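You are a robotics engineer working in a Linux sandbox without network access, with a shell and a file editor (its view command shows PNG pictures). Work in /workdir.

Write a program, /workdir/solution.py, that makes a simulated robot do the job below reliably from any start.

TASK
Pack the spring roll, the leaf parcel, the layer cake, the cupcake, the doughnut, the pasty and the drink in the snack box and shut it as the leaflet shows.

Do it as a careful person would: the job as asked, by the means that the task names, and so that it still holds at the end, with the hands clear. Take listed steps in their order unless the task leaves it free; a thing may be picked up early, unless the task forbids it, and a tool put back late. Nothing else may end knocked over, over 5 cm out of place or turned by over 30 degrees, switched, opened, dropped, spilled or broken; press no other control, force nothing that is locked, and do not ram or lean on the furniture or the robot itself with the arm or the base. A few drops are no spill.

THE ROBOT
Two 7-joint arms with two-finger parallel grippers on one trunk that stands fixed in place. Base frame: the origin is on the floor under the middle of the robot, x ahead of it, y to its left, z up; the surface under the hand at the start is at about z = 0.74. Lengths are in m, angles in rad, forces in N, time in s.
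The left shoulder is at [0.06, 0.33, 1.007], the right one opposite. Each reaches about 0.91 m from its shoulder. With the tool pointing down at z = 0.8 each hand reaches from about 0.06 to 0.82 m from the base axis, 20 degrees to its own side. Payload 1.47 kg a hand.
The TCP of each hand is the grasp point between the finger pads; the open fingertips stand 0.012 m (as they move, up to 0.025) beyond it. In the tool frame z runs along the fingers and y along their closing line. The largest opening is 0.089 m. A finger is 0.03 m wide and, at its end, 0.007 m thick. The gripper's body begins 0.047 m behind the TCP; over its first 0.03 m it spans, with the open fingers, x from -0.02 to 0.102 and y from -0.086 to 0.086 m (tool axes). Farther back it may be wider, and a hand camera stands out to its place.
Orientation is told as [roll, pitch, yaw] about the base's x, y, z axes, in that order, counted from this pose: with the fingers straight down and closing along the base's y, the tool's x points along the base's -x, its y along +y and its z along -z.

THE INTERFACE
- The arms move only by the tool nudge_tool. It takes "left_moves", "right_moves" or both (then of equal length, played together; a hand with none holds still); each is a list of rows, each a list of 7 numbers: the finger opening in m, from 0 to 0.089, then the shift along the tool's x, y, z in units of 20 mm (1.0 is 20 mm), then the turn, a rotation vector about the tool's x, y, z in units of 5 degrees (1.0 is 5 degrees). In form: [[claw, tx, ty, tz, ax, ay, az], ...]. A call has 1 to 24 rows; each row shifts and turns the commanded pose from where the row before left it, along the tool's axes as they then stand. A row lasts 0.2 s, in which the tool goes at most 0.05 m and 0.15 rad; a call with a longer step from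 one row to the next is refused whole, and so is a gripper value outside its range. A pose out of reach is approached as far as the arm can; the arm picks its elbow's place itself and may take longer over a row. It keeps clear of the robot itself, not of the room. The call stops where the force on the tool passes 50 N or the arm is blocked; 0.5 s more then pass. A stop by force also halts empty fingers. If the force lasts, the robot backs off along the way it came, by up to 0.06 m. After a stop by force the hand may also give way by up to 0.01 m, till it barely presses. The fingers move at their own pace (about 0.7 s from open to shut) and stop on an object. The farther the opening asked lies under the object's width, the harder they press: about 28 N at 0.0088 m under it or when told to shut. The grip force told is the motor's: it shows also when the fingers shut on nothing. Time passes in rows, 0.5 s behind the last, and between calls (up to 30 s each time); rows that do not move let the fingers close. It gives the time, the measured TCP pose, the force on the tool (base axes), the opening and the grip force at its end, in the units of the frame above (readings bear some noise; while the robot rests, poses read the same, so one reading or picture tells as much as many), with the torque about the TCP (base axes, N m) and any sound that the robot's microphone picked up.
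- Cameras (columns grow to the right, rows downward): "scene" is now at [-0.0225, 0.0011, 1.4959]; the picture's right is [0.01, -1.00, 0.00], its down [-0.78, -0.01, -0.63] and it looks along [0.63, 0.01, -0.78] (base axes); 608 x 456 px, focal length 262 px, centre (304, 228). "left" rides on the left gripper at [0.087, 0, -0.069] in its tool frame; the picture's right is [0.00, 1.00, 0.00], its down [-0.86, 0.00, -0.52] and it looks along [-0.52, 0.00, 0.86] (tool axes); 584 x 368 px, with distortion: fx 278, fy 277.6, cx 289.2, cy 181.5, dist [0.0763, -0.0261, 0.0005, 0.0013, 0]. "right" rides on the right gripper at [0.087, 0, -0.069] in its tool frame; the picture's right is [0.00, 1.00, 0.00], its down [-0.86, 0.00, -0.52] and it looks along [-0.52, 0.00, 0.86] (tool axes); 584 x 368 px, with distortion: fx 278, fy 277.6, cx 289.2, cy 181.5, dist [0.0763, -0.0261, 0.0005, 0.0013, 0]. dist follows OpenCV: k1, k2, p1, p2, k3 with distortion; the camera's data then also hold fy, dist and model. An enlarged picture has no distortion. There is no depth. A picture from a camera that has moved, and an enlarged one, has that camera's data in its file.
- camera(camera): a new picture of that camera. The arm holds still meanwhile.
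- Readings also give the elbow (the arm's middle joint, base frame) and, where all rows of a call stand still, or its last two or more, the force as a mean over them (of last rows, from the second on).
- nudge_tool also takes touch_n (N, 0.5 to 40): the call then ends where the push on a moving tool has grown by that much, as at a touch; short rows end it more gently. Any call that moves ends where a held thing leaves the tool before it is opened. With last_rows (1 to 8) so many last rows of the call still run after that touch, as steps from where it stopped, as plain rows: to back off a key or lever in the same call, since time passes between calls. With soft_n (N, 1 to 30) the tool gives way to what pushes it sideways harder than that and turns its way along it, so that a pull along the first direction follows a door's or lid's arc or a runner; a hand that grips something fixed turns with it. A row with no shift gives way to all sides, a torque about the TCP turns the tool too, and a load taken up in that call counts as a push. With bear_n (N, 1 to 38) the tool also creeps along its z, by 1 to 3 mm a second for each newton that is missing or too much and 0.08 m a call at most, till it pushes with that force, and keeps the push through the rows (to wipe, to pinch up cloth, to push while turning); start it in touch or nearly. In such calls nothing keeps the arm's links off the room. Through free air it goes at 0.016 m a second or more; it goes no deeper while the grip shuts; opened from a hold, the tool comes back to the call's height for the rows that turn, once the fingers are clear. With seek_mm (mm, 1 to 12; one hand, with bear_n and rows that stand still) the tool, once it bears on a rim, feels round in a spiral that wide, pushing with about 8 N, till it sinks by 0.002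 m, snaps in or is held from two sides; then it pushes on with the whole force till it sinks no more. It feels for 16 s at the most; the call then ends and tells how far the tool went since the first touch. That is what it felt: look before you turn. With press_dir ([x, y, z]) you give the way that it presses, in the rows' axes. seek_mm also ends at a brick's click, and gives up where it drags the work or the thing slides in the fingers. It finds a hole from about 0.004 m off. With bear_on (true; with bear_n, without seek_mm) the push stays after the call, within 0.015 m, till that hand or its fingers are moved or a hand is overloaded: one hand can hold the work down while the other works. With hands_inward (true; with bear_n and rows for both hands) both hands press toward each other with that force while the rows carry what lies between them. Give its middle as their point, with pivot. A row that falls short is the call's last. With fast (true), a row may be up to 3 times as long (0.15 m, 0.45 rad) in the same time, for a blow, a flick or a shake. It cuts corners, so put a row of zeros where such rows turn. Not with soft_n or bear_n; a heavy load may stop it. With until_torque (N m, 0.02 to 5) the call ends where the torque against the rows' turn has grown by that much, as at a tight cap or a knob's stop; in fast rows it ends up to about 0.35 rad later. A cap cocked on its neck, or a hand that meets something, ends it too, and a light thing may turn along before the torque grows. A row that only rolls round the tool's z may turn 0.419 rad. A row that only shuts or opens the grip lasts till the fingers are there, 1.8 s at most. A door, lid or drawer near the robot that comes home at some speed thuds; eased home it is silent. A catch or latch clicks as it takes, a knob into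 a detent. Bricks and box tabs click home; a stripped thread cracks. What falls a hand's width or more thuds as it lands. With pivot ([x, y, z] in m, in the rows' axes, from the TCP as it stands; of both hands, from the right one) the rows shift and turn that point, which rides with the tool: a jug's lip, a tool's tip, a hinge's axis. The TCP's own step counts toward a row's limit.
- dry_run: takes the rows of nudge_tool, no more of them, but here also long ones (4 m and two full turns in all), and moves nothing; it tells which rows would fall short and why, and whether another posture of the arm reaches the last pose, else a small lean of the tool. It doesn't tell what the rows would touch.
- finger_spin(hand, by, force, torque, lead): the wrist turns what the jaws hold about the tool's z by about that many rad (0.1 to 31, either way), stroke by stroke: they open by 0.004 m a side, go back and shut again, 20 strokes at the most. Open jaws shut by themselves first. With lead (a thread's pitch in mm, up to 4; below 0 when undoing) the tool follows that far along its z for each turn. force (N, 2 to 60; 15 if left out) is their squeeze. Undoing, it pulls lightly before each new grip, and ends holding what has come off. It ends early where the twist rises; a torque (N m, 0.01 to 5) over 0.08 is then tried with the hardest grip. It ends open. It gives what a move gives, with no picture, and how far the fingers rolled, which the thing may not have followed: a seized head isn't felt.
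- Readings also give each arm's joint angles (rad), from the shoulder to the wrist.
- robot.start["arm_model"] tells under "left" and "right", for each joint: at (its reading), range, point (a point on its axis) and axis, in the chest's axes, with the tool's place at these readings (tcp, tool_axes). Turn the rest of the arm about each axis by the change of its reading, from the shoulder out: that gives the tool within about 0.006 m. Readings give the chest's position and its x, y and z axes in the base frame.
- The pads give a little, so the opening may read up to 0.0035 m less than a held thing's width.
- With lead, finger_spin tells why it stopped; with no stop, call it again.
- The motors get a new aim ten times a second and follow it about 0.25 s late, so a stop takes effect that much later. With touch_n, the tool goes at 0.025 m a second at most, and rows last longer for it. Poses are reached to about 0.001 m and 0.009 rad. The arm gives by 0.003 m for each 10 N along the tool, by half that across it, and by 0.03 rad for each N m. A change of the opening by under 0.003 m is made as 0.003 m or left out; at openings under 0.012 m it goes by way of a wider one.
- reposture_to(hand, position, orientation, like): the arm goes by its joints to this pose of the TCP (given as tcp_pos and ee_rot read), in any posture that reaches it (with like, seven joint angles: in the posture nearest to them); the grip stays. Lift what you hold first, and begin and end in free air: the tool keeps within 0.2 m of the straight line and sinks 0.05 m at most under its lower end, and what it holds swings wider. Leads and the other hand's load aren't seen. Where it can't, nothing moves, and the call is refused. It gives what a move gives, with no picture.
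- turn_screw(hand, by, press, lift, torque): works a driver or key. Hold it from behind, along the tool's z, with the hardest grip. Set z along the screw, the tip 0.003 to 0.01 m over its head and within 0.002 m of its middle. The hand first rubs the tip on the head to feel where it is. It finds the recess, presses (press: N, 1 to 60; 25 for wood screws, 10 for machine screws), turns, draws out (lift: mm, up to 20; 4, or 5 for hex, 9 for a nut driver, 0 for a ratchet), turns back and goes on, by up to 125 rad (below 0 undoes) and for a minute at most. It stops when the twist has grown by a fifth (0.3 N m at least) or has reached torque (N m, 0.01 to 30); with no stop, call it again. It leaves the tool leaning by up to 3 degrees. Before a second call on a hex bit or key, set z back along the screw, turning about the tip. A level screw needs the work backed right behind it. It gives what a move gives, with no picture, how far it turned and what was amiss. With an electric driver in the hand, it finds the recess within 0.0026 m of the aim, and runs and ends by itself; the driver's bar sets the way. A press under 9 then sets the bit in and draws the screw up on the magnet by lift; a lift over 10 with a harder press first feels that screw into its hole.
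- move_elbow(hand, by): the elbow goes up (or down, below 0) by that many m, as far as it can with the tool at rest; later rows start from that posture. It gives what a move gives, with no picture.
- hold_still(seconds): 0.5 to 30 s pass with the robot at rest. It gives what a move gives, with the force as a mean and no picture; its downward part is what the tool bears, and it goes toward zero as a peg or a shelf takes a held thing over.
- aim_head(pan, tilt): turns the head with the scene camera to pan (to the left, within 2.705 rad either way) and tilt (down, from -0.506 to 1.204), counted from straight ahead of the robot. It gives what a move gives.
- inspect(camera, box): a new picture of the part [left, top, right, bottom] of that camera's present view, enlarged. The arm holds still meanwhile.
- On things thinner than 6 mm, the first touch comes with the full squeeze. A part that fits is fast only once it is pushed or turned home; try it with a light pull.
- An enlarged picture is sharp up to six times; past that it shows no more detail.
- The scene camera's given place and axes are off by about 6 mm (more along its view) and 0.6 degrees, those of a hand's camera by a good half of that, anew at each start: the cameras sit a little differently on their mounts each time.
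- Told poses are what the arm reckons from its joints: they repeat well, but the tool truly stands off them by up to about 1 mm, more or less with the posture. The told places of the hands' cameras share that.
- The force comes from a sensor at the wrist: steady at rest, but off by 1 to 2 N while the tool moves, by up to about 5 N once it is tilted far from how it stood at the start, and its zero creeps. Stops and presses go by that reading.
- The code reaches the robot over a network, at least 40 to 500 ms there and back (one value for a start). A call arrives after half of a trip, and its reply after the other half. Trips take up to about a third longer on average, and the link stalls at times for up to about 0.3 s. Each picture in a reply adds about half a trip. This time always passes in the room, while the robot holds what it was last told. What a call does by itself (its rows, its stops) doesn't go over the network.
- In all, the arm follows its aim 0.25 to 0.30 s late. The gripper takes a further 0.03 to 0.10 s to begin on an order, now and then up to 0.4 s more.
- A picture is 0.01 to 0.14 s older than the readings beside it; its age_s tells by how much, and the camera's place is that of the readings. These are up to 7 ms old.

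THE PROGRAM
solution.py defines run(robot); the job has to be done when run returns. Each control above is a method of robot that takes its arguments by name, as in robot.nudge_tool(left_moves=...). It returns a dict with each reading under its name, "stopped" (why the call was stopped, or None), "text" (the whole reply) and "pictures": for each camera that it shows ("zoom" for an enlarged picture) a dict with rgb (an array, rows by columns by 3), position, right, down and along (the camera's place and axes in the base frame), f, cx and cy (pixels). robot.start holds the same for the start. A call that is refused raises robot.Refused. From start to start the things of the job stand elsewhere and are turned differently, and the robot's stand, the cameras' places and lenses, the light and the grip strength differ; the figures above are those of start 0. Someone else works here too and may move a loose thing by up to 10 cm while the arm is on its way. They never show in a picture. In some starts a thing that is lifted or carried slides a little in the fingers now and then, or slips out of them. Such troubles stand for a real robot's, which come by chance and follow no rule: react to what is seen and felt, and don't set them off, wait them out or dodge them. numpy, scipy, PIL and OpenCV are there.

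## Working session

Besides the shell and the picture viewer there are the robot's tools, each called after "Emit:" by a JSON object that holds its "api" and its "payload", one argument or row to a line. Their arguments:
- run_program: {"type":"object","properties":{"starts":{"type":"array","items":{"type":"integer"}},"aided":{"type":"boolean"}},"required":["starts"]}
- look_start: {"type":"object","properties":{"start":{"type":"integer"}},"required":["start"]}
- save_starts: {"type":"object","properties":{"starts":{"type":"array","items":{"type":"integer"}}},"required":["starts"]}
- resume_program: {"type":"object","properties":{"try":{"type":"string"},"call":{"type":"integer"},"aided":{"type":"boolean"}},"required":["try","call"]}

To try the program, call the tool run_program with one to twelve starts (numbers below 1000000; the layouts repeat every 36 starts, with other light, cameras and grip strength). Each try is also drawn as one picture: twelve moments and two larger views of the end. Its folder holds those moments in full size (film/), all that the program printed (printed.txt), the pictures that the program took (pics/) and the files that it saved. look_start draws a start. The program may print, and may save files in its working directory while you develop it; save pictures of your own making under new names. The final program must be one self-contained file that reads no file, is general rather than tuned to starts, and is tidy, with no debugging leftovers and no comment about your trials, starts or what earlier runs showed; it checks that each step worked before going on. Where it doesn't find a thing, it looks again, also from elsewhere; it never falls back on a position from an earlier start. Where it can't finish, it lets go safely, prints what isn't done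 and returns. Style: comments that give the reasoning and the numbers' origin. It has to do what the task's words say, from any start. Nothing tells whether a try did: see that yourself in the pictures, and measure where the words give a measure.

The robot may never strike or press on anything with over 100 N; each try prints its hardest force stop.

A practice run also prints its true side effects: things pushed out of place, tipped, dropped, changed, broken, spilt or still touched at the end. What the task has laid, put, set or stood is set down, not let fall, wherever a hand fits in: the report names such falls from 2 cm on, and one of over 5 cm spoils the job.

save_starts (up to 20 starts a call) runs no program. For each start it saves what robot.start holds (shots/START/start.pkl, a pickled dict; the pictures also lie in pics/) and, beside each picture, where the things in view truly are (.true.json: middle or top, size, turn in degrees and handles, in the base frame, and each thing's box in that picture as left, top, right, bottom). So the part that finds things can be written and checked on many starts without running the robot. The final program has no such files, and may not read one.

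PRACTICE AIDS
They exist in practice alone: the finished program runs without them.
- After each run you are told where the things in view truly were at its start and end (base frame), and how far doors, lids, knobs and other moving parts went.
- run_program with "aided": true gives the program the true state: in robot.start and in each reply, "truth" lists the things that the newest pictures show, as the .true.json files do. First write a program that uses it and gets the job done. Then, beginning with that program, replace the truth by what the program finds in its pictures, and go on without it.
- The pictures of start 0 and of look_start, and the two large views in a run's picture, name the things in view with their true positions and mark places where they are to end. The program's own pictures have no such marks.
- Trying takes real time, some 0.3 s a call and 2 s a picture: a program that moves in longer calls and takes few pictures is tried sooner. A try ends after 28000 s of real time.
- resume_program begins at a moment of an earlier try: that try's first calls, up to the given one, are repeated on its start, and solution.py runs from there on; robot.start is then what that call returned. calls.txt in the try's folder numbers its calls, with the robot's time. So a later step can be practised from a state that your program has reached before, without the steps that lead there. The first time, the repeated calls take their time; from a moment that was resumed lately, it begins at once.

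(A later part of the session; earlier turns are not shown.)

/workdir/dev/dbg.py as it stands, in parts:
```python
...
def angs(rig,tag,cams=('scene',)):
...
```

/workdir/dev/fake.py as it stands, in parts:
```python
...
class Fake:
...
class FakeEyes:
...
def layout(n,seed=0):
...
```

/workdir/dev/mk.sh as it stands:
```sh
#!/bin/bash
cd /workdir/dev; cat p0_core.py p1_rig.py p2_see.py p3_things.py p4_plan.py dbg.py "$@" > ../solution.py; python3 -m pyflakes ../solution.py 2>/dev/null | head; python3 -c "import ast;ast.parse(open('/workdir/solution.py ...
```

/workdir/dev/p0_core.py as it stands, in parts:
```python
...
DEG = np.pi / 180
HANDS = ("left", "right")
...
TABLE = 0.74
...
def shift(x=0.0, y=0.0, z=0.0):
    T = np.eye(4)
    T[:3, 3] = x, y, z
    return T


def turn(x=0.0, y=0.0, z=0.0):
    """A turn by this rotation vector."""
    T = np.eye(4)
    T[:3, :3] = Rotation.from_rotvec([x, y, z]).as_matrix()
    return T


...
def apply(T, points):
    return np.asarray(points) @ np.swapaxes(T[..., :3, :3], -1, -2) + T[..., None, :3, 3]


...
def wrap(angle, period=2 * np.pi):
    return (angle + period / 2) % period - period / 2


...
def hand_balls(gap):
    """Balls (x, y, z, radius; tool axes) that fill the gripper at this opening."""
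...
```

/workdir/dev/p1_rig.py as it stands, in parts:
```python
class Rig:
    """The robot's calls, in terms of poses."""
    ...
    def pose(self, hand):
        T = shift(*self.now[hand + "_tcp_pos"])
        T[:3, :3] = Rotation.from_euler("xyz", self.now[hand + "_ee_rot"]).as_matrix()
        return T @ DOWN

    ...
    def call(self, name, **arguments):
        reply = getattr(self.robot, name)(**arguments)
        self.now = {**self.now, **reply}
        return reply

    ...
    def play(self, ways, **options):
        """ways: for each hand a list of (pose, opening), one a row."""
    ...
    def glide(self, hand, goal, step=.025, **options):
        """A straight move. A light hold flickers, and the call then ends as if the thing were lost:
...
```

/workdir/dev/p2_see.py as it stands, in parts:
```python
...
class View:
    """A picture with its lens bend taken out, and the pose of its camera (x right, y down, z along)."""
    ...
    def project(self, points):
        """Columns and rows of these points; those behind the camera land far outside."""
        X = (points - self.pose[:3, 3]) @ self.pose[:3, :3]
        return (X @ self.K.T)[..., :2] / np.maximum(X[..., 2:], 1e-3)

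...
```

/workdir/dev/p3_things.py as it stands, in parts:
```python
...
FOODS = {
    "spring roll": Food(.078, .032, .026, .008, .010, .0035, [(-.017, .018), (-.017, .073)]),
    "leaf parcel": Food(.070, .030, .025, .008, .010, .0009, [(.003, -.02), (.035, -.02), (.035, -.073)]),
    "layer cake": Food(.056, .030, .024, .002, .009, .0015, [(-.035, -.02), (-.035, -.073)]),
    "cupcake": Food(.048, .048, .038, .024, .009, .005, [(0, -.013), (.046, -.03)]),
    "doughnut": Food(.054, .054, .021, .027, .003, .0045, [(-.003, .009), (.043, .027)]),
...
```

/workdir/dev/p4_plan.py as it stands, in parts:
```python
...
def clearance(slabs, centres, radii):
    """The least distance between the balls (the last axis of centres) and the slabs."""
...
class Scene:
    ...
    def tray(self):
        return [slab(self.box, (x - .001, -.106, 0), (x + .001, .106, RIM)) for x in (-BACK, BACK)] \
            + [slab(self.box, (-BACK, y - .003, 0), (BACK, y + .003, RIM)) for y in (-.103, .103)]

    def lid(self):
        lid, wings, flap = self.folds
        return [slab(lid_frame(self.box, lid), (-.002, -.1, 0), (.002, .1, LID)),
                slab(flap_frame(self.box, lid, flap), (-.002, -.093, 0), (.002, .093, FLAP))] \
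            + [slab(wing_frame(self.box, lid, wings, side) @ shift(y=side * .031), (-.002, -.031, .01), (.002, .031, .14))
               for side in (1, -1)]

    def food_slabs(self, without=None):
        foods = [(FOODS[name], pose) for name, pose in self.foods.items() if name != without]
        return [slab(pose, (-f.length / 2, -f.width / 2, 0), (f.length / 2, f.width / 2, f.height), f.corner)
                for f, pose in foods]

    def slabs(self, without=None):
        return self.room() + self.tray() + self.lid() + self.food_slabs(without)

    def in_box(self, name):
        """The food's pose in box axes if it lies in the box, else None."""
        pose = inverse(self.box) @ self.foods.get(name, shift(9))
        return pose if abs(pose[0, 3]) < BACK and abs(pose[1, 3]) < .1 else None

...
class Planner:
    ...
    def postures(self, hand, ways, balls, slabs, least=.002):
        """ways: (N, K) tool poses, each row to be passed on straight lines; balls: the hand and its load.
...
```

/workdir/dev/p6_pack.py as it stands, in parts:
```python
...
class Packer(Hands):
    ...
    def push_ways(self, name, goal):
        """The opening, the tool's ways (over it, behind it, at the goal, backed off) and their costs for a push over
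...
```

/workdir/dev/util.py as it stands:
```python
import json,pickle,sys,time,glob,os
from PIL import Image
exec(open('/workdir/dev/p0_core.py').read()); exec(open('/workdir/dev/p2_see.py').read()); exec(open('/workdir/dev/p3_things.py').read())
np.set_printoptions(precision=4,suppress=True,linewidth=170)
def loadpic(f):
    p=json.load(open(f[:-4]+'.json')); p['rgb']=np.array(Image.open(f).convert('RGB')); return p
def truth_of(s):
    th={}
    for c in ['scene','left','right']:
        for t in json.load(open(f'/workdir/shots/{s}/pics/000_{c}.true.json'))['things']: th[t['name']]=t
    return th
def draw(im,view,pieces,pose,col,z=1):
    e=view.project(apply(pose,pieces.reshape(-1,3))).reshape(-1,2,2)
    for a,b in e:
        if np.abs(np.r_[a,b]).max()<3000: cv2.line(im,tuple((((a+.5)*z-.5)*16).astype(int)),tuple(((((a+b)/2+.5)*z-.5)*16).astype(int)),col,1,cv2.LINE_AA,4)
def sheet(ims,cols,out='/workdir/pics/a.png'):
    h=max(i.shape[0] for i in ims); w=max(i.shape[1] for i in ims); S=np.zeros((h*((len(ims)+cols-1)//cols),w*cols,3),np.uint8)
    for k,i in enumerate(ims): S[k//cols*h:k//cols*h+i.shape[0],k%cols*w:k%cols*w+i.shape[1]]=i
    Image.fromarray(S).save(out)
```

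Emit:
{"api": "resume_program", "payload": {
  "try": "030_start9",
  "call": 94
}}

```text
start 9: the program ran to its end; ended at 154 s after 37 calls; force stops 0; side effects: none; picture: runs/031_start9/film.png
truly, at the start (base frame, m): spring roll middle [0.602, -0.168, 0.753], turned -64.0 degrees; snack box inside top [0.559, 0.01, 0.742], turned -90.0 degrees; leaf parcel middle [0.577, -0.31, 0.752], turned 2.0 degrees; layer cake middle [0.392, 0.013, 0.752], turned 143.0 degrees; cupcake middle [0.718, -0.094, 0.759], turned 43.0 degrees; doughnut middle [0.702, 0.332, 0.751], turned 45.0 degrees; pasty middle [0.532, 0.259, 0.75], turned -66.0 degrees; snack box middle [0.555, 0.01, 0.741], turned -90.0 degrees; snack box right lid wing middle [0.629, -0.114, 0.886], turned to 0.0 degrees (shut 90.0, open 0.0); snack box right wall top middle [0.555, -0.094, 0.811], turned to 90.0 degrees (shut 90.0, open 0.0); snack box right front ear middle [0.515, -0.093, 0.774], turned to 89.6 degrees (shut 90.0, open 0.0); snack box tuck flap middle [0.629, 0.01, 0.988], turned to 0.0 degrees (shut 90.0, open 0.0); snack box right outer wall middle [0.555, -0.096, 0.776], turned to 89.6 degrees (shut 90.0, open 0.0); snack box right inner wall middle [0.555, -0.091, 0.776], turned to 90.0 degrees (shut 90.0, open 0.0); snack box lid middle [0.629, 0.01, 0.883], turned to 0.0 degrees (shut 90.0, open 0.0); snack box front wall middle [0.481, 0.01, 0.776], turned to 90.0 degrees (shut 90.0, open 0.0)
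truly, at the end (base frame, m): spring roll middle [0.539, 0.165, 0.755], turned 0.0 degrees; layer cake middle [0.353, 0.084, 0.752], turned 143.0 degrees; cupcake middle [0.718, -0.094, 0.759], turned 43.0 degrees; doughnut middle [0.702, 0.332, 0.751], turned 45.0 degrees; pasty middle [0.532, 0.259, 0.75], turned -66.0 degrees; snack box middle [0.556, 0.091, 0.741], turned -90.0 degrees; snack box front wall middle [0.482, 0.091, 0.776], turned to 90.0 degrees (shut 90.0, open 0.0); snack box right wall top middle [0.555, -0.013, 0.811], turned to 90.3 degrees (shut 90.0, open 0.0); snack box left wall top middle [0.556, 0.195, 0.811], turned to 90.0 degrees (shut 90.0, open 0.0); snack box right inner wall middle [0.555, -0.01, 0.776], turned to 90.0 degrees (shut 90.0, open 0.0); snack box right outer wall middle [0.555, -0.015, 0.776], turned to 89.7 degrees (shut 90.0, open 0.0); snack box left outer wall middle [0.556, 0.197, 0.776], turned to 89.6 degrees (shut 90.0, open 0.0); snack box lid middle [0.629, 0.091, 0.883], turned to -0.0 degrees (shut 90.0, open 0.0); snack box back wall middle [0.629, 0.091, 0.776], turned to 90.0 degrees (shut 90.0, open 0.0); snack box right lid wing middle [0.629, -0.034, 0.886], turned to -0.0 degrees (shut 90.0, open 0.0); snack box tuck flap middle [0.629, 0.091, 0.988], turned to -0.0 degrees (shut 90.0, open 0.0)
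truly, parts that move: snack box right lid wing turns from 90 (shut) to 0 (open) degrees: 0 at the start, 0 to 0 on the way, -0 at the end; snack box right wall top turns from 90 (shut) to 0 (open) degrees: 90 at the start, 90 to 90.3 on the way, 90.3 at the end; snack box right front ear turns from 90 (shut) to 0 (open) degrees: 89.6 at the start, 89.6 to 89.6 on the way, 89.6 at the end; snack box tuck flap turns from 90 (shut) to 0 (open) degrees: 0 at the start, 0 to 0 on the way, -0 at the end; snack box right outer wall turns from 90 (shut) to 0 (open) degrees: 89.6 at the start, 89.6 to 89.7 on the way, 89.7 at the end; snack box right inner wall turns from 90 (shut) to 0 (open) degrees: 90 at the start, 90 to 90 on the way, 90 at the end; snack box lid turns from 90 (shut) to 0 (open) degrees: 0 at the start, 0 to 0 on the way, -0 at the end; snack box front wall turns from 90 (shut) to 0 (open) degrees: 90 at the start, 90 to 90 on the way, 90 at the end
t: 117.7
left_tcp_pos: [0.3526, 0.0841, 0.7738]
left_ee_rot: [0.0, 0.004, 2.497]
left_force: [0.0, -0.2, 0.2]
left_mean force: [0.03, -0.25, 0.35]
left_ft_torque: [0.02, 0.01, 0.01]
left_width: 0.0264
left_finger_force: 15.8
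left_joint angles: [0.728, 0.106, -0.028, 2.573, 0.005, 0.459, 0.051]
left_elbow: [0.1231, 0.2758, 1.2933]
right_tcp_pos: [0.3303, -0.32, 1.0203]
right_ee_rot: [0.002, 0.0, -2.354]
right_force: [0.7, -0.1, 0.2]
right_mean force: [0.71, -0.04, 0.13]
right_ft_torque: [0.01, 0.11, -0.01]
right_width: 0.0384
right_finger_force: 0.0
right_joint angles: [0.045, -0.733, -0.005, 2
start t 117.7 w 26.4 F 15.8 None 
0.0285 t 118.4 w 28.8 F 0.0 stopped in row 1 (left hand): the held thing left the tool; the commanded pose is now the measured one t: 118.4 left_tcp_pos: [0.3526, 0.0841, 0.7739] left_ee_rot: [0.0, 0.002, 2.497] left_force: [-0.1, 
0.0285 t 119.2 w 29.2 F 0.7 None 
hold t 120.3 w 29.2 F 0.5 None 
open t 121.4 w 52.4 F 0.1 None 
-0.5 51.5:52.4/0.2  -0.5 51.0:52.4/0.0  -0.5 50.5:49.2/0.0  -0.5 50.0:49.2/0.1  -1.0 49.0:49.2/0.0  -1.0 48.0:49.2/0.0  -1.0 47.0:46.0/0.1  -1.4 45.6:46.0/0.0  -1.4 44.2:43.2/0.2  -1.6 42.6:43.2/0.0  -1.6 41.0:40.0/0.1  -2.0 39.0:40.0/0.1  -2.0 37.0:37.2/0.1  -2.5 34.5:34.0/0.0  -2.5 32.0:31.2/0.1  -3.0 29.0:28.0/0.0  -3.2 25.8:25.2/0.1  +0.0 25.8:25.2/0.0  +0.0 25.8:25.2/0.1  +1.0 26.8:25.2/0.1  +1.0 27.8:28.0/0.1  +1.0 28.8:28.0/0.1  +2.0 30.8:31.2/0.0  +2.0 32.8:31.2/0.0  -4.0 28.8:28.0/0.0  -0.9 27.9:28.0/0.0  +0.0 27.9:28.0/0.0  +0.0 27.9:28.0/0.0  -4.0 23.9:24.0/0.2  -1.6 22.3:21.2/0.2  +0.0 22.3:21.2/0.0  +0.0 22.3:21.2/0.0
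```

```bash
cd /workdir/runs; grep -il dent */printed.txt */calls.txt | head; for d in 011_start13 012_start13 013_start13 014_start13 015_start13 016_start0 018_start13 019_start13 020_start13; do echo "== $d"; head -c 900 $d/printed.txt; done
```

```text
== 011_start13
gripped lid 0.1 flap 0.0 LW 0.1 RW -0.2 box [0.555, -0.04, 0.741] -90.0 0 F [0.2, 0.3, -0.3] [0.3, 0.5, -0.2]
folded lid -0.4 flap -0.0 LW 94.7 RW 94.8 box [0.556, -0.04, 0.741] -90.0 0 F [0.2, -1.3, -0.3] [0.3, 0.6, -0.4]
lowered lid None flap 0.0 LW 94.0 RW 94.4 box [0.556, -0.04, 0.741] -90.0 0 F [-1.1, 0.2, -0.1] [1.4, -1.0, -0.3]
[ 0.476  0.106  0.19   2.365 -1.766  0.545  2.306] [ 1.246 -0.021 -0.77   2.498 -1.997  0.438  2.403]
left off lid 38.2 flap 0.0 LW 87.4 RW 93.7 box [0.557, -0.04, 0.741] -91.0 0 F [-1.3, -1.5, -0.9] [1.7, 0.5, 0.6]
above lid 38.2 flap 0.0 LW None RW 93.5 box [0.558, -0.04, 0.741] -91.0 0 F [0.2, -0.2, 0.3] [1.2, 0.9, 0.3]
flap lid 44.7 flap 28.9 LW 88.1 RW 92.8 box [0.559, -0.042, 0.746] -92.0 4 F [-11.2, 4.3, 24.8] [11.4, 0.9, -8.3]
   !! t=40 right hand out of reach, approached as far as the arm can: row 1 (row 1: the arm can't take that pose from this p== 012_start13
off lid None flap -0.0 LW 53.5 RW 53.8 box [0.471, -0.04, 0.741] -90.0 0 F [-1.4, -1.3, -1.0] [-0.1, 0.8, 0.1]
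Traceback (most recent call last):
  File "solution.py", line 285, in run
    L=TRUTH['snack box lid']['now']; d=.05; g=.059
      ~~~~~^^^^^^^^^^^^^^^^^
KeyError: 'snack box lid'
== 013_start13
held lid None flap 0.0 LW 94.0 RW 94.4 box [0.556, -0.04, 0.741] -90.0 0 F [-0.9, 0.1, -0.4] [1.2, -1.1, 0.1]
left open lid None flap 0.0 LW 87.4 RW 93.7 box [0.557, -0.04, 0.741] -90.0 0 F [-1.3, -1.3, -1.0] [1.4, 0.8, 0.5]
both open lid None flap None LW 53.8 RW 54.3 box [0.557, -0.038, 0.741] -91.0 0 F [-1.3, -1.3, -1.0] [1.5, 0.7, -0.3]
3 s lid None flap None LW 53.8 RW 54.3 box [0.557, -0.038, 0.741] -91.0 0 F [-1.4, -1.4, -0.9] [1.1, 0.5, -0.5]
back 0.01 lid None flap None LW 53.8 RW 54.3 box [0.557, -0.038, 0.741] -91.0 0 F [-1.5, -1.4, -0.7] [1.1, 0.4, 0.2]
back 0.02 lid None flap None LW 53.8 RW 54.3 box [0.557, -0.038, 0.741] -91.0 0 F [-1.5, -1.4, -1.1] [1.1, 0.4, -0.2]
back 0.04 lid None flap None LW 53.8 RW 54.3 box [0.557, -0.038, 0.741] -91.0 0 F [-1.5, -1.5, -1.1] [0.9, 0.9, -0.3]
== 014_start13
above [lid 39.4] lid 38.2 flap 0.0 LW None RW 93.5 box [0.558, -0.04, 0.741] -91.0 0 F [-0.3, -0.1, 0.1] [1.2, 0.4, 0.4]
touch [lid 39.4] lid 38.3 flap 4.8 LW None RW 93.5 box [0.557, -0.04, 0.741] -91.0 0 F [0.1, -0.5, 0.9] [0.8, 0.6, -0.4]
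right open [lid 39.4] lid 38.4 flap 4.4 LW None RW 87.5 box [0.557, -0.039, 0.741] -91.0 0 F [-0.2, -0.3, 0.6] [0.8, 0.3, -0.1]
off [lid 40.0] lid 38.6 flap 3.8 LW 87.5 RW 87.5 box [0.557, -0.039, 0.741] -90.0 0 F [-0.5, -0.1, 1.3] [-0.3, 0.7, 0.0]
flap 15 [lid 49.1] lid 48.0 flap 4.5 LW 88.2 RW 88.2 box [0.558, -0.039, 0.741] -90.0 0 F [-0.1, -0.7, 0.6] [-0.5, 0.3, 0.0]
flap 30 [lid 53.1] lid 52.0 flap 3.9 LW 88.3 RW 88.3 box [0.558, -0.039, 0.741] -90.0 0 F [-0.1, -0.5, 0.5] [-0.1, 0.3, 0.3]
flap 50 [lid 57.9] lid 56.9 flap 3.1 LW 88.4 RW 88.4 box [0.558, -0.039, 0.741] -90.0 0 F [0.1, -0.8, 0.7] [-0.1, 0.4, 0.2]
flap 70 [lid 62.5] lid 61.3 flap 2.== 015_start13
[-0.374  0.698  0.297  2.004  1.354  1.468  2.81 ]
fork [lid 40.0] lid None flap 0.0 LW 87.5 RW 94.2 box [0.559, -0.045, 0.741] -91.0 0 F [0.2, 6.4, -1.6] [0.7, -5.0, 0.2]
right open lid None flap None LW 87.4 RW 90.2 box [0.557, -0.05, 0.741] -91.0 0 F [-0.2, 0.3, -2.6] [1.0, 0.2, -0.3]
Traceback (most recent call last):
  File "solution.py", line 294, in run
    rig.swing('right',best_posture(rig,'right',way),way[0]); rig.fingers(right=g)
                      ~~~~~~~~~~~~^^^^^^^^^^^^^^^^^
  File "solution.py", line 276, in best_posture
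    return best[1]
           ~~~~^^^
TypeError: 'NoneType' object is not subscriptable
== 016_start0
leaflet [ 0.157 -0.376] 4.9 0.34
7 5.2 -90.0
== 018_start13
spring r 0.001 36.8/0.3 33.9/0.0 31.2/1.0 31.2/0.7 31.2/1.0 31.2/1.0 31.7/0.8 z 0.755 0.032
spring r 0.002 36.5/0.0 33.3/0.0 29.1/1.7 29.1/1.4 29.1/1.9 29.1/2.2 29.1/2.0 z 0.754 0.032
spring r 0.003 35.2/0.2 32.0/0.0 28.8/2.2 28.8/2.0 28.8/1.6 28.8/2.3 28.8/1.8 z 0.755 0.032
leaf par 0.001 35.5/0.0 31.7/0.0 29.6/1.4 29.6/1.3 29.6/1.4 29.6/1.5 29.6/1.8 z 0.754 0.03
   !! t=75 stopped in row 1 (right hand): the held thing left the tool; the commanded pose is now the measured one
leaf par 0.002 34.4/0.0 31.2/0.0 27.5/17.9 28.0/0.0 28.0/0.1 28.0/0.0 28.0/0.1 z 0.74 0.03
leaf par 0.003 33.3/0.2 30.1/0.1 27.2/0.8 27.5/1.7 27.5/0.8 27.5/1.4 27.5/1.5 z 0.754 0.03
layer ca 0.001 35.2/0.0 32.3/0.1 29.6/1.1 29.6/1.1 29.6/1.2 29.6/0.8 29.6/0.7 z 0.754 0.03
layer ca 0.002 34.7/0.0 30.7/0.1 28.0/1.2 28.0/0.9 28.0/0.5 28.0/1.1 28.0/0.4 z 0.755 0.03
   !! t=117 stopped in row 4 (right hand): the held th== 019_start13
air -0.2 0.1 0.1 -0.5 -0.2 -0.2 0.1 0.1 -0.5 -0.2 -0.2 0.1 0.1 -0.5 -0.2 -0.2 0.1 0.1 -0.5 -0.2 -0.2 0.1
air -0.1 -0.2 -0.1 -0.2 -0.1 -0.2 -0.1 -0.2 -0.1 -0.2 -0.1 -0.2 -0.1 -0.2 -0.1 -0.2
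   !! t=64 stopped in row 1 (right hand): the held thing left the tool
leaf par 0.02 29.1/2.8>29.1/3.0 28.0/0.2!>28.0/0.0 28.0/0.0>28.0/0.0 28.0/0.1>28.0/0.1 28.0/0.0>28.0/0.0 28.0/0.0>28.0/0.1 28.0/0.0>28.0/0.0 28.0/0.0>28.0/0.0 28.0/0.0>28.0/0.0
layer ca 0.0032 28.8/0.7>28.8/0.6 27.2/1.4>27.2/1.6 28.5/0.9>28.5/1.0 29.1/0.5>28.8/1.6 27.2/1.5>27.2/1.9 28.8/0.7>28.8/1.0 27.2/2.2>27.2/2.1 28.5/1.0>28.5/1.4 29.1/1.1>28.8/1.2
spring r 0.007 29.1/1.8>29.1/1.8 30.4/0.9>30.4/1.2 30.7/1.0>30.7/0.6 29.1/1.5>29.1/1.1 30.4/1.2>30.4/0.7 30.7/1.2>30.7/0.9 29.1/0.8>29.1/1.6 30.7/0.8>30.4/1.1 30.7/1.2>30.7/0.9
doughnut 0.02 53.1/1.0>53.1/0.6 52.8/0.8>52.5/1.3 52.8/0.4>52.8/1.3 53.1/1.2>53.1/1.0 52.5/0.9>52.5/1.0 52.8== 020_start13
layer ca 0.0015 0.0032 1 28.5/0.8 28.8/1.2 27.2/1.6 28.8/1.2 27.2/1.8 28.5/1.3 27.2/1.3 28.5/1.2 28.8/1.1
   !! t=37 stopped in row 1 (right hand): the held thing left the tool
layer ca 0.0015 0.02 0 28.8/0.0! 28.8/0.1 28.8/0.0 28.8/0.0 28.8/0.0 28.8/0.1 28.8/0.1 28.8/0.1 28.8/0.1
layer ca 0.0008 0.0032 0 28.8/0.0 28.8/0.0 28.8/0.0 28.8/0.1 28.8/0.1 28.8/0.1 28.8/0.1 28.8/0.1 28.8/0.3
leaf par 0.0006 0.02 0 30.1/0.4 29.6/1.5 30.1/0.9 30.1/0.2 29.6/1.6 29.6/1.2 30.1/0.5 29.6/1.4 30.1/0.7
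leaf par 0.0009 0.0032 0 29.1/1.0 29.6/1.0 29.1/1.8 29.6/1.1 29.1/1.8 29.6/1.0 29.1/1.5 29.6/1.1 29.1/1.4
leaf par 0.0009 0.02 0 29.6/1.3 30.1/0.9 29.6/1.0 29.6/0.7 29.1/1.8 29.6/0.8 29.1/1.9 29.6/1.0 29.1/2.2
   !! t=167 stopped in row 4 (right hand): the held thing left the tool
leaf par 0.0015 0.0032 1 29.1/1.7 29.1/1.9 29.1/2.7 28.0/0.2! 28.0/0.1 28.0/0.0 28.0/0.0 28.0/0.1 28.0/0.1
   !! t=196 stopped
```

```bash
cd /workdir/dev; cat > e13.py <<'E'

def run(robot):
    rig=Rig(robot); h='left'
    def show(tag): print(tag,'t %.1f w %.1f F %.1f'%(rig.now['t'],rig.now[h+'_width']*1e3,rig.now[h+'_finger_force']),rig.now['stopped'])
    for i in range(6):
        r=rig.call('camera',camera='left'); show('cam')
    print([t for t in r['truth'] if t['name']=='layer cake'])
    for g in (.034,.029,.034,.022,.034,.028,.034,.026,.034,.024,.06):
        rig.play({h:[(rig.aim[h],g)]}); show(g)
    r=rig.call('camera',camera='left');print([t for t in r['truth'] if t['name']=='layer cake'])
    rig.glide(h,shift(z=.03)@rig.aim[h]); rig.call('camera',camera='left')
E
./mk.sh e13.py
```

```text
(no output)
```

Emit:
{"api": "resume_program", "payload": {
  "try": "030_start9",
  "call": 94,
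  "aided": true
}}

```text
start 9: the program ran to its end; ended at 133 s after 20 calls; force stops 0; side effects: none; picture: runs/032_start9/film.png
truly, at the start (base frame, m): spring roll middle [0.602, -0.168, 0.753], turned -64.0 degrees; snack box inside top [0.559, 0.01, 0.742], turned -90.0 degrees; leaf parcel middle [0.577, -0.31, 0.752], turned 2.0 degrees; layer cake middle [0.392, 0.013, 0.752], turned 143.0 degrees; cupcake middle [0.718, -0.094, 0.759], turned 43.0 degrees; doughnut middle [0.702, 0.332, 0.751], turned 45.0 degrees; pasty middle [0.532, 0.259, 0.75], turned -66.0 degrees; snack box middle [0.555, 0.01, 0.741], turned -90.0 degrees; snack box right lid wing middle [0.629, -0.114, 0.886], turned to 0.0 degrees (shut 90.0, open 0.0); snack box right wall top middle [0.555, -0.094, 0.811], turned to 90.0 degrees (shut 90.0, open 0.0); snack box right front ear middle [0.515, -0.093, 0.774], turned to 89.6 degrees (shut 90.0, open 0.0); snack box tuck flap middle [0.629, 0.01, 0.988], turned to 0.0 degrees (shut 90.0, open 0.0); snack box right outer wall middle [0.555, -0.096, 0.776], turned to 89.6 degrees (shut 90.0, open 0.0); snack box right inner wall middle [0.555, -0.091, 0.776], turned to 90.0 degrees (shut 90.0, open 0.0); snack box lid middle [0.629, 0.01, 0.883], turned to 0.0 degrees (shut 90.0, open 0.0); snack box front wall middle [0.481, 0.01, 0.776], turned to 90.0 degrees (shut 90.0, open 0.0)
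truly, at the end (base frame, m): leaf parcel middle [0.558, 0.071, 0.754], turned -180.0 degrees; layer cake middle [0.353, 0.084, 0.752], turned 143.0 degrees; cupcake middle [0.718, -0.094, 0.759], turned 43.0 degrees; doughnut middle [0.702, 0.332, 0.751], turned 45.0 degrees; snack box middle [0.556, 0.091, 0.741], turned -90.0 degrees; snack box front wall middle [0.482, 0.091, 0.776], turned to 90.0 degrees (shut 90.0, open 0.0); snack box right wall top middle [0.555, -0.013, 0.811], turned to 90.3 degrees (shut 90.0, open 0.0); snack box back wall middle [0.629, 0.091, 0.776], turned to 90.0 degrees (shut 90.0, open 0.0); snack box lid middle [0.629, 0.091, 0.883], turned to -0.0 degrees (shut 90.0, open 0.0); snack box right lid wing middle [0.629, -0.034, 0.886], turned to -0.0 degrees (shut 90.0, open 0.0); snack box left lid wing middle [0.629, 0.215, 0.886], turned to 0.0 degrees (shut 90.0, open 0.0); snack box tuck flap middle [0.629, 0.091, 0.988], turned to -0.0 degrees (shut 90.0, open 0.0)
truly, parts that move: snack box right lid wing turns from 90 (shut) to 0 (open) degrees: 0 at the start, 0 to 0 on the way, -0 at the end; snack box right wall top turns from 90 (shut) to 0 (open) degrees: 90 at the start, 90 to 90.3 on the way, 90.3 at the end; snack box right front ear turns from 90 (shut) to 0 (open) degrees: 89.6 at the start, 89.6 to 89.6 on the way, 89.6 at the end; snack box tuck flap turns from 90 (shut) to 0 (open) degrees: 0 at the start, 0 to 0 on the way, -0 at the end; snack box right outer wall turns from 90 (shut) to 0 (open) degrees: 89.6 at the start, 89.6 to 89.6 on the way, 89.6 at the end; snack box right inner wall turns from 90 (shut) to 0 (open) degrees: 90 at the start, 90 to 90 on the way, 90 at the end; snack box lid turns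 from 90 (shut) to 0 (open) degrees: 0 at the start, 0 to 0 on the way, -0 at the end; snack box front wall turns from 90 (shut) to 0 (open) degrees: 90 at the start, 90 to 90 on the way, 90 at the end
cam t 117.7 w 26.4 F 15.8 None
cam t 117.7 w 26.4 F 15.8 None
cam t 117.7 w 26.4 F 15.8 None
cam t 117.7 w 26.4 F 15.8 None
cam t 117.7 w 26.4 F 15.8 None
cam t 117.7 w 26.4 F 15.8 None
[{'name': 'layer cake', 'centre': [0.353, 0.084, 0.752], 'size': [0.056, 0.03, 0.024], 'yaw': 143.0, 'tilt': 0, 'foot_top_z': [0.74, 0.764]}]
0.034 t 119.8 w 34.0 F 0.0 None
0.029 t 120.8 w 29.2 F 0.6 None
0.034 t 121.9 w 34.4 F 0.0 None
0.022 t 123.4 w 24.0 F 6.0 None
0.034 t 124.5 w 33.6 F 0.0 None
0.028 t 125.5 w 28.4 F 1.2 None
0.034 t 126.3 w 34.4 F 0.2 None
0.026 t 127.9 w 26.8 F 1.8 None
0.034 t 129.1 w 33.6 F 0.0 None
0.024 t 130.1 w 25.2 F 4.2 None
0.06 t 131.4 w 60.0 F 0.2 None
[{'name': 'layer cake', 'centre': [0.353, 0.084, 0.752], 'size': [0.056, 0.03, 0.024], 'yaw': 143.0, 'tilt': 0, 'foot_top_z': [0.74, 0.764]}]
```

```bash
cd /workdir/dev; cat > e13.py <<'E'

def run(robot):
    rig=Rig(robot); h='left'
    def g(x):
        rig.play({h:[(rig.aim[h],x/1000)]}); a=(rig.now[h+'_width']*1e3,rig.now[h+'_finger_force'],rig.now['t']); 
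        return a
    def test(x,step):
        g(40)
        t0=rig.now['t']
        if step:
            for o in np.arange(x,33.2,3.2)[::-1]: a=g(o)
        else: a=g(x)
        s='%.1f/%.1f'%a[:2]
        for i in range(2): r=rig.call('hold_still',seconds=.5); s+=' %.1f/%.1f'%(r[h+'_width']*1e3,r[h+'_finger_force'])
        g(40); g(32.2); g(29); f=[rig.now[h+'_finger_force']]+[rig.call('hold_still',seconds=.5)[h+'_finger_force'] for i in range(2)]
        print(x,step,s,'probe %.1f'%np.mean(f))
    for x in (27,26,25,26,27,26,25): test(x,1)
    for x in (28.5,27,26): test(x,0)
    for x in (22,20,16,0): test(x,1 if x else 0)
    g(60); rig.glide(h,shift(z=.03)@rig.aim[h]); r=rig.call('camera',camera='left');print([t for t in r['truth'] if t['name']=='layer cake'])
E
./mk.sh e13.py
```

```text
(no output)
```

Emit:
{"api": "resume_program", "payload": {
  "try": "030_start9",
  "call": 94,
  "aided": true
}}

```text
start 9: the program ran to its end; ended at 288 s after 153 calls; force stops 0; side effects: snack layers broken; picture: runs/033_start9/film.png
truly, at the start (base frame, m): spring roll middle [0.602, -0.168, 0.753], turned -64.0 degrees; snack box inside top [0.559, 0.01, 0.742], turned -90.0 degrees; leaf parcel middle [0.577, -0.31, 0.752], turned 2.0 degrees; layer cake middle [0.392, 0.013, 0.752], turned 143.0 degrees; cupcake middle [0.718, -0.094, 0.759], turned 43.0 degrees; doughnut middle [0.702, 0.332, 0.751], turned 45.0 degrees; pasty middle [0.532, 0.259, 0.75], turned -66.0 degrees; snack box middle [0.555, 0.01, 0.741], turned -90.0 degrees; snack box right lid wing middle [0.629, -0.114, 0.886], turned to 0.0 degrees (shut 90.0, open 0.0); snack box right wall top middle [0.555, -0.094, 0.811], turned to 90.0 degrees (shut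 90.0, open 0.0); snack box right front ear middle [0.515, -0.093, 0.774], turned to 89.6 degrees (shut 90.0, open 0.0); snack box tuck flap middle [0.629, 0.01, 0.988], turned to 0.0 degrees (shut 90.0, open 0.0); snack box right outer wall middle [0.555, -0.096, 0.776], turned to 89.6 degrees (shut 90.0, open 0.0); snack box right inner wall middle [0.555, -0.091, 0.776], turned to 90.0 degrees (shut 90.0, open 0.0); snack box lid middle [0.629, 0.01, 0.883], turned to 0.0 degrees (shut 90.0, open 0.0); snack box front wall middle [0.481, 0.01, 0.776], turned to 90.0 degrees (shut 90.0, open 0.0)
truly, at the end (base frame, m): leaf parcel middle [0.558, 0.071, 0.754], turned -180.0 degrees; layer cake middle [0.353, 0.083, 0.752], turned 143.0 degrees; cupcake middle [0.718, -0.094, 0.759], turned 43.0 degrees; doughnut middle [0.702, 0.332, 0.751], turned 45.0 degrees; snack box middle [0.556, 0.091, 0.741], turned -90.0 degrees; snack box front wall middle [0.482, 0.091, 0.776], turned to 90.0 degrees (shut 90.0, open 0.0); snack box right wall top middle [0.555, -0.013, 0.811], turned to 90.3 degrees (shut 90.0, open 0.0); snack box back wall middle [0.629, 0.091, 0.776], turned to 90.0 degrees (shut 90.0, open 0.0); snack box lid middle [0.629, 0.091, 0.883], turned to -0.0 degrees (shut 90.0, open 0.0); snack box right lid wing middle [0.629, -0.034, 0.886], turned to -0.0 degrees (shut 90.0, open 0.0); snack box left lid wing middle [0.629, 0.215, 0.886], turned to 0.0 degrees (shut 90.0, open 0.0); snack box tuck flap middle [0.629, 0.091, 0.988], turned to -0.0 degrees (shut 90.0, open 0.0)
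truly, parts that move: snack box right lid wing turns from 90 (shut) to 0 (open) degrees: 0 at the start, 0 to 0 on the way, -0 at the end; snack box right wall top turns from 90 (shut) to 0 (open) degrees: 90 at the start, 90 to 90.3 on the way, 90.3 at the end; snack box right front ear turns from 90 (shut) to 0 (open) degrees: 89.6 at the start, 89.6 to 89.6 on the way, 89.6 at the end; snack box tuck flap turns from 90 (shut) to 0 (open) degrees: 0 at the start, 0 to 0 on the way, -0 at the end; snack box right outer wall turns from 90 (shut) to 0 (open) degrees: 89.6 at the start, 89.6 to 89.6 on the way, 89.6 at the end; snack box right inner wall turns from 90 (shut) to 0 (open) degrees: 90 at the start, 90 to 90 on the way, 90 at the end; snack box lid turns from 90 (shut) to 0 (open) degrees: 0 at the start, 0 to 0 on the way, -0 at the end; snack box front wall turns from 90 (shut) to 0 (open) degrees: 90 at the start, 90 to 90 on the way, 90 at the end
27 1 27.6/0.9 27.6/1.3 27.6/0.7 probe 0.1
26 1 26.4/2.3 26.4/2.4 26.4/1.8 probe 0.3
25 1 25.2/2.0 25.2/1.8 25.2/1.2 probe 0.0
26 1 26.4/0.0 26.8/1.1 26.8/0.5 probe 0.1
27 1 27.2/0.8 27.2/0.6 27.2/1.1 probe 0.1
26 1 25.6/8.0 26.8/0.8 26.8/1.0 probe 0.0
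25 1 25.2/1.5 25.2/1.0 25.2/1.3 probe 0.1
28.5 0 28.4/0.1 28.4/0.0 28.4/0.1 probe 0.0
27 0 27.2/0.0 27.2/0.0 27.2/0.2 probe 0.0
26 0 22.8/14.6 26.0/1.0 26.4/0.6 probe 0.1
22 1 23.2/3.2 23.2/3.9 23.2/3.4 probe 0.1
20 1 22.4/6.0 22.4/5.9 22.4/6.0 probe 0.1
16 1 20.4/11.8 20.4/11.7 20.4/11.7 probe 0.1
0 0 14.8/24.4 11.2/24.6 11.2/25.0 probe 0.0
[{'name': 'layer cake', 'centre': [0.353, 0.083, 0.752], 'size': [0.056, 0.03, 0.024], 'yaw': 143.0, 'tilt': 0, 'foot_top_z': [0.74, 0.764]}]
```

```bash
cd /workdir/dev; cat > t12.py <<'E'
from fake import *
def scene_at(run,k,n):
    L=pickle.load(open(f'/workdir/runs/{run}/log.pkl','rb')); e=[x for x in L if x['now']['t']>=k][0]; T=e['truth']
    sc=layout(n); sc.foods={}
    for nme in FOODS:
        if nme in T: sc.foods[nme]=shift(*T[nme]['centre'][:2],TABLE)@turn(z=T[nme]['yaw']*DEG)
    t=T['snack box']; sc.box=shift(*t['centre'][:2],TABLE)@turn(z=wrap(t['yaw']*DEG+np.pi/2,np.pi)); return sc
if __name__=='__main__':
  for run,k,n,name,goal in(('030_start0',293.5,0,'cupcake',(.046,-.03)),('030_start1',252.5,1,'cupcake',(.046,-.03)),('030_start9',97,9,'leaf parcel',(.035,-.02))):
    sc=scene_at(run,k,n); P=Packer(Rig(Fake(n)),FakeEyes(sc)); gap,ways,costs=P.push_ways(name,goal); b=hand_balls(gap)
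    print(run,sc.in_box(name)[:2,3],sc.box[:2,3])
    names=['front','back','right','left','lid','flap','lw','rw']+[k for k in sc.foods if k!=name]
    sl=sc.tray()+sc.lid()+sc.food_slabs(name)
    C=np.array([clearance([s],apply(ways,b[:,:3]),b[:,3]) for s in sl])
    reach={h:np.isfinite(P.plan.postures(h,ways,b,sc.slabs(name),-1)[1]) for h in HANDS}
    for i in np.argsort(-C.min((0,2)))[:7]:
        print(' ',i,costs[i],[(names[C[:,i,k].argmin()],round(C[:,i,k].min()*1e3,1)) for k in range(4)],[h for h in HANDS if reach[h][i]])
E
python3 t12.py | sed 's/np.float64//g'
```

```text
030_start0 [ 0.    -0.014] [0.435 0.091]
  2 0.12 [('front', (38.7)), ('front', (10.4)), ('right', (1.9)), ('right', (2.4))] ['left', 'right']
  1 0.07 [('front', (38.7)), ('front', (10.4)), ('right', (1.8)), ('right', (2.3))] ['left', 'right']
  7 0.07 [('front', (38.5)), ('front', (2.6)), ('right', (1.8)), ('right', (2.3))] ['left', 'right']
  3 0.17 [('front', (38.7)), ('front', (10.4)), ('right', (1.5)), ('right', (2.0))] ['left', 'right']
  4 0.28 [('front', (38.7)), ('front', (10.4)), ('right', (0.5)), ('right', (1.0))] ['left', 'right']
  5 0.32 [('front', (38.7)), ('front', (10.4)), ('right', (0.1)), ('right', (0.6))] ['left', 'right']
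  8 0.12 [('front', (38.5)), ('front', (-2.6)), ('right', (1.9)), ('right', (2.4))] ['left', 'right']
030_start1 [-0.002 -0.014] [0.434 0.04 ]
  1 0.07 [('front', (37.7)), ('front', (8.7)), ('right', (1.7)), ('right', (2.1))] ['left', 'right']
  2 0.12 [('front', (37.7)), ('front', (8.7)), ('right', (1.7)), ('right', (2.2))] ['left', 'right']
  3 0.17 [('front', (37.7)), ('front', (8.7)), ('right', (1.3)), ('right', (1.8))] ['left', 'right']
  7 0.07 [('front', (37.5)), ('front', (1.1)), ('right', (1.7)), ('right', (2.1))] ['left', 'right']
  4 0.28 [('front', (37.7)), ('front', (8.7)), ('right', (0.4)), ('right', (0.9))] ['left', 'right']
  5 0.32 [('front', (37.7)), ('front', (8.7)), ('right', (-0.1)), ('right', (0.5))] ['left', 'right']
  0 0.0 [('front', (37.7)), ('front', (8.7)), ('lid', (-2.8)), ('right', (1.5))] []
030_start9 [ 0.002 -0.02 ] [0.556 0.091]
  0 0.0 [('front', (33.8)), ('front', (2.0)), ('right', (10.5)), ('right', (10.5))] ['left', 'right']
  1 0.07 [('front', (33.8)), ('front', (2.0)), ('right', (10.6)), ('right', (10.6))] ['left', 'right']
  2 0.12 [('front', (33.8)), ('front', (2.0)), ('right', (10.5)), ('right', (10.5))] ['left', 'right']
  3 0.17 [('front', (33.8)), ('front', (2.0)), ('right', (10.5)), ('front', (9.2))] ['left', 'right']
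  6 0.0 [('front', (33.8)), ('front', (2.0)), ('right', (10.5)), ('right', (10.5))] ['left', 'right']
  15 0.17 [('lid', (7.0)), ('front', (2.0)), ('lid', (9.8)), ('front', (9.2))] ['left', 'right']
  4 0.28 [('front', (33.8)), ('front', (2.0)), ('front', (-0.6)), ('front', (-1.3))] ['left', 'right']
```

```bash
cd /workdir/dev; cat > data.py <<'E'
from util import *
def entries(run):
    d=f'/workdir/runs/{run}'; L=pickle.load(open(d+'/log.pkl','rb'))
    P=sorted((p for p in glob.glob(d+'/pics/*.png') if not os.path.basename(p).startswith('000_')),key=lambda p:int(os.path.basename(p).split('_')[0]))
    out=[]; i=0
    for e in L:   # pictures taken by angs() aren't logged: match by the camera's name and time
        while i<len(P):
            j=json.load(open(P[i][:-4]+'.json')); i+=1
            if P[i-1].endswith(e['camera']+'.png') and (e['camera']=='scene' or np.linalg.norm(np.array(j['position'])-e['now'][e['camera']+'_tcp_pos'])<.12) and abs(j.get('time_s',e['now']['t'])-e['now']['t'])<.3:
                e['file']=P[i-1]; e['run']=run; out.append(e); break
    return out
def view_of(e): return View(loadpic(e['file']),e['mount'])
def true_pose(t): return shift(*t['centre'][:2],t['foot_top_z'][0])@turn(z=t['yaw']*DEG)
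if __name__=='__main__':
    for r in ['030_start0','030_start28','030_start1','030_start9','027_start13','025_start13']:
        E=entries(r); print(r,len(E),len(glob.glob(f'/workdir/runs/{r}/pics/*.png')),len(pickle.load(open(f'/workdir/runs/{r}/log.pkl','rb'))))
    print(open(E[0]['file'][:-4]+'.json').read())
E
python3 data.py; ls /workdir/runs/030_start28/pics | head -8
```

```text
030_start0 116 119 116
030_start28 83 91 83
030_start1 112 115 112
030_start9 90 93 90
027_start13 51 54 51
025_start13 88 91 88
{"position": [0.5076, -0.2309, 1.1547], "right": [0.342, 0.9397, -0.0025], "down": [0.8045, -0.2914, 0.5175], "along": [0.4855, -0.179, -0.8557], "f": 278.0, "cx": 289.2, "cy": 181.5, "fy": 277.6, "dist": [0.0763, -0.0261, 0.0005, 0.0013, 0], "model": "radial", "age_s": 0.032}
000_left.json
000_left.png
000_right.json
000_right.png
000_scene.json
000_scene.png
002_right.json
002_right.png
```

```bash
cd /workdir/dev; cat > v3.py <<'E'
from data import *
runs=sys.argv[1:]
ims=[]
for r in runs:
    E=entries(r)
    for n in FOODS:
        c=[e for e in E if n in e['seen'] and e['camera']!='scene']
        best=None
        for e in c:
            v=view_of(e); p=np.array(e['truth'][n]['centre']); d=np.linalg.norm(p-v.pose[:3,3]); x,y=v.project(p[None])[0]
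            if 60<x<520 and 50<y<320 and (best is None or abs(d-.17)<best[0]): best=(abs(d-.17),v,x,y,d)
        if best is None: ims.append(np.zeros((10,10,3),np.uint8)); continue
        _,v,x,y,d=best; h=.05*278/d
        M=np.array([[100/h,0,100-100/h*x],[0,100/h,100-100/h*y]]); ims.append(cv2.warpAffine(v.rgb,M,(200,200),flags=cv2.INTER_CUBIC))
sheet(ims,7)
E
python3 v3.py 030_start0 030_start28 030_start1 030_start9 027_start13
```

```text
(no output)
```

View /workdir/pics/a.png

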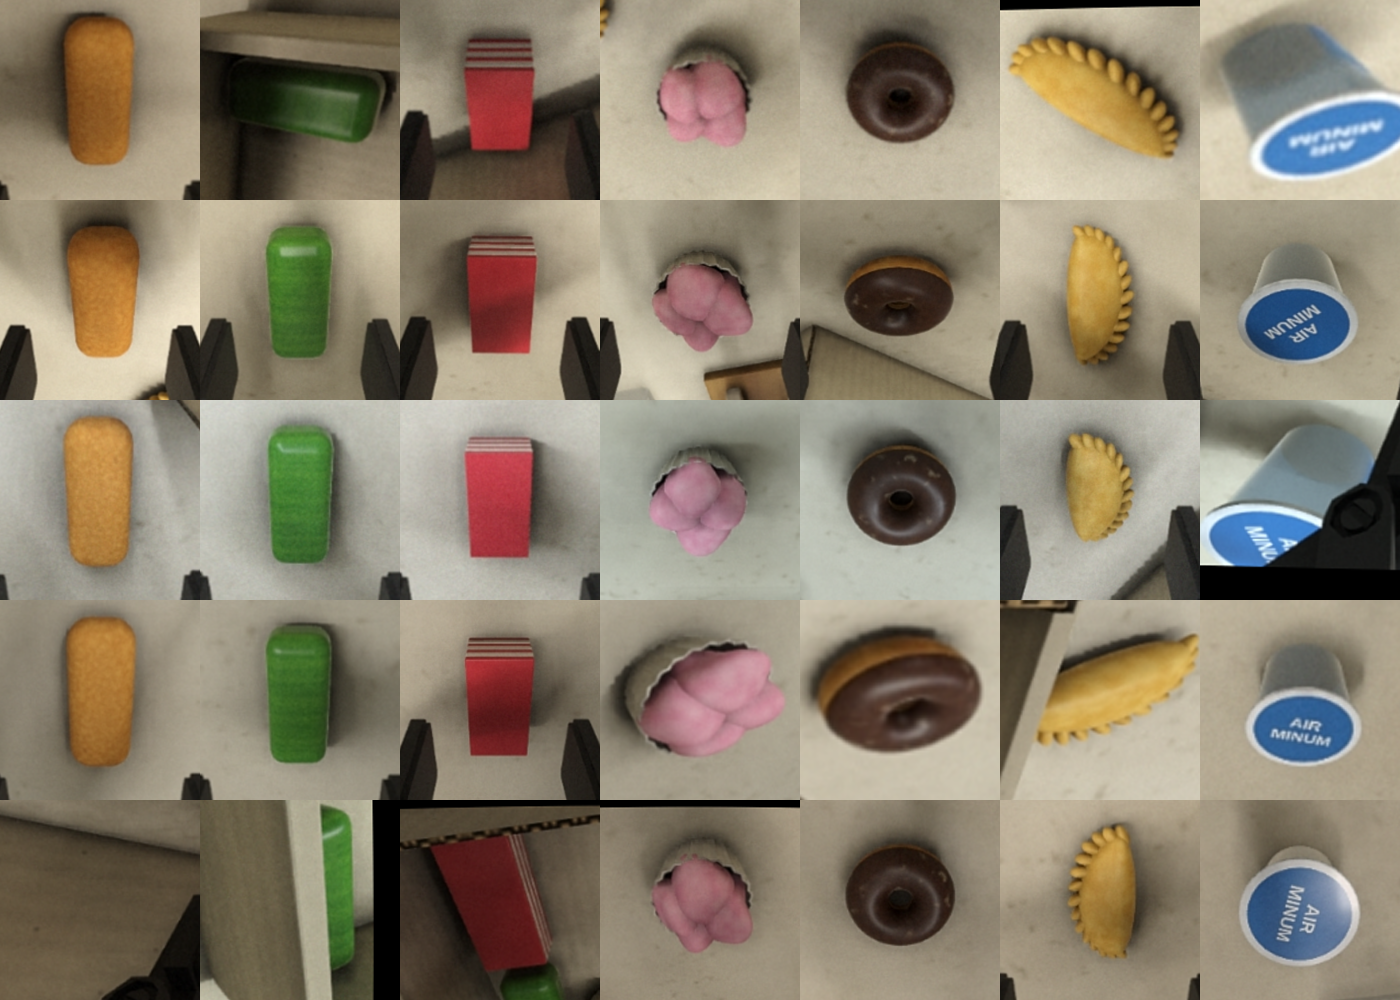

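```bash
cd /workdir/dev; python3 - <<'E'
from util import *
ims=[loadpic(f'/workdir/shots/{s}/pics/000_scene.png')['rgb'][110:330,110:500] for s in range(0,36,2)][:16]
sheet(ims,4)
E
```

```text
(no output)
```

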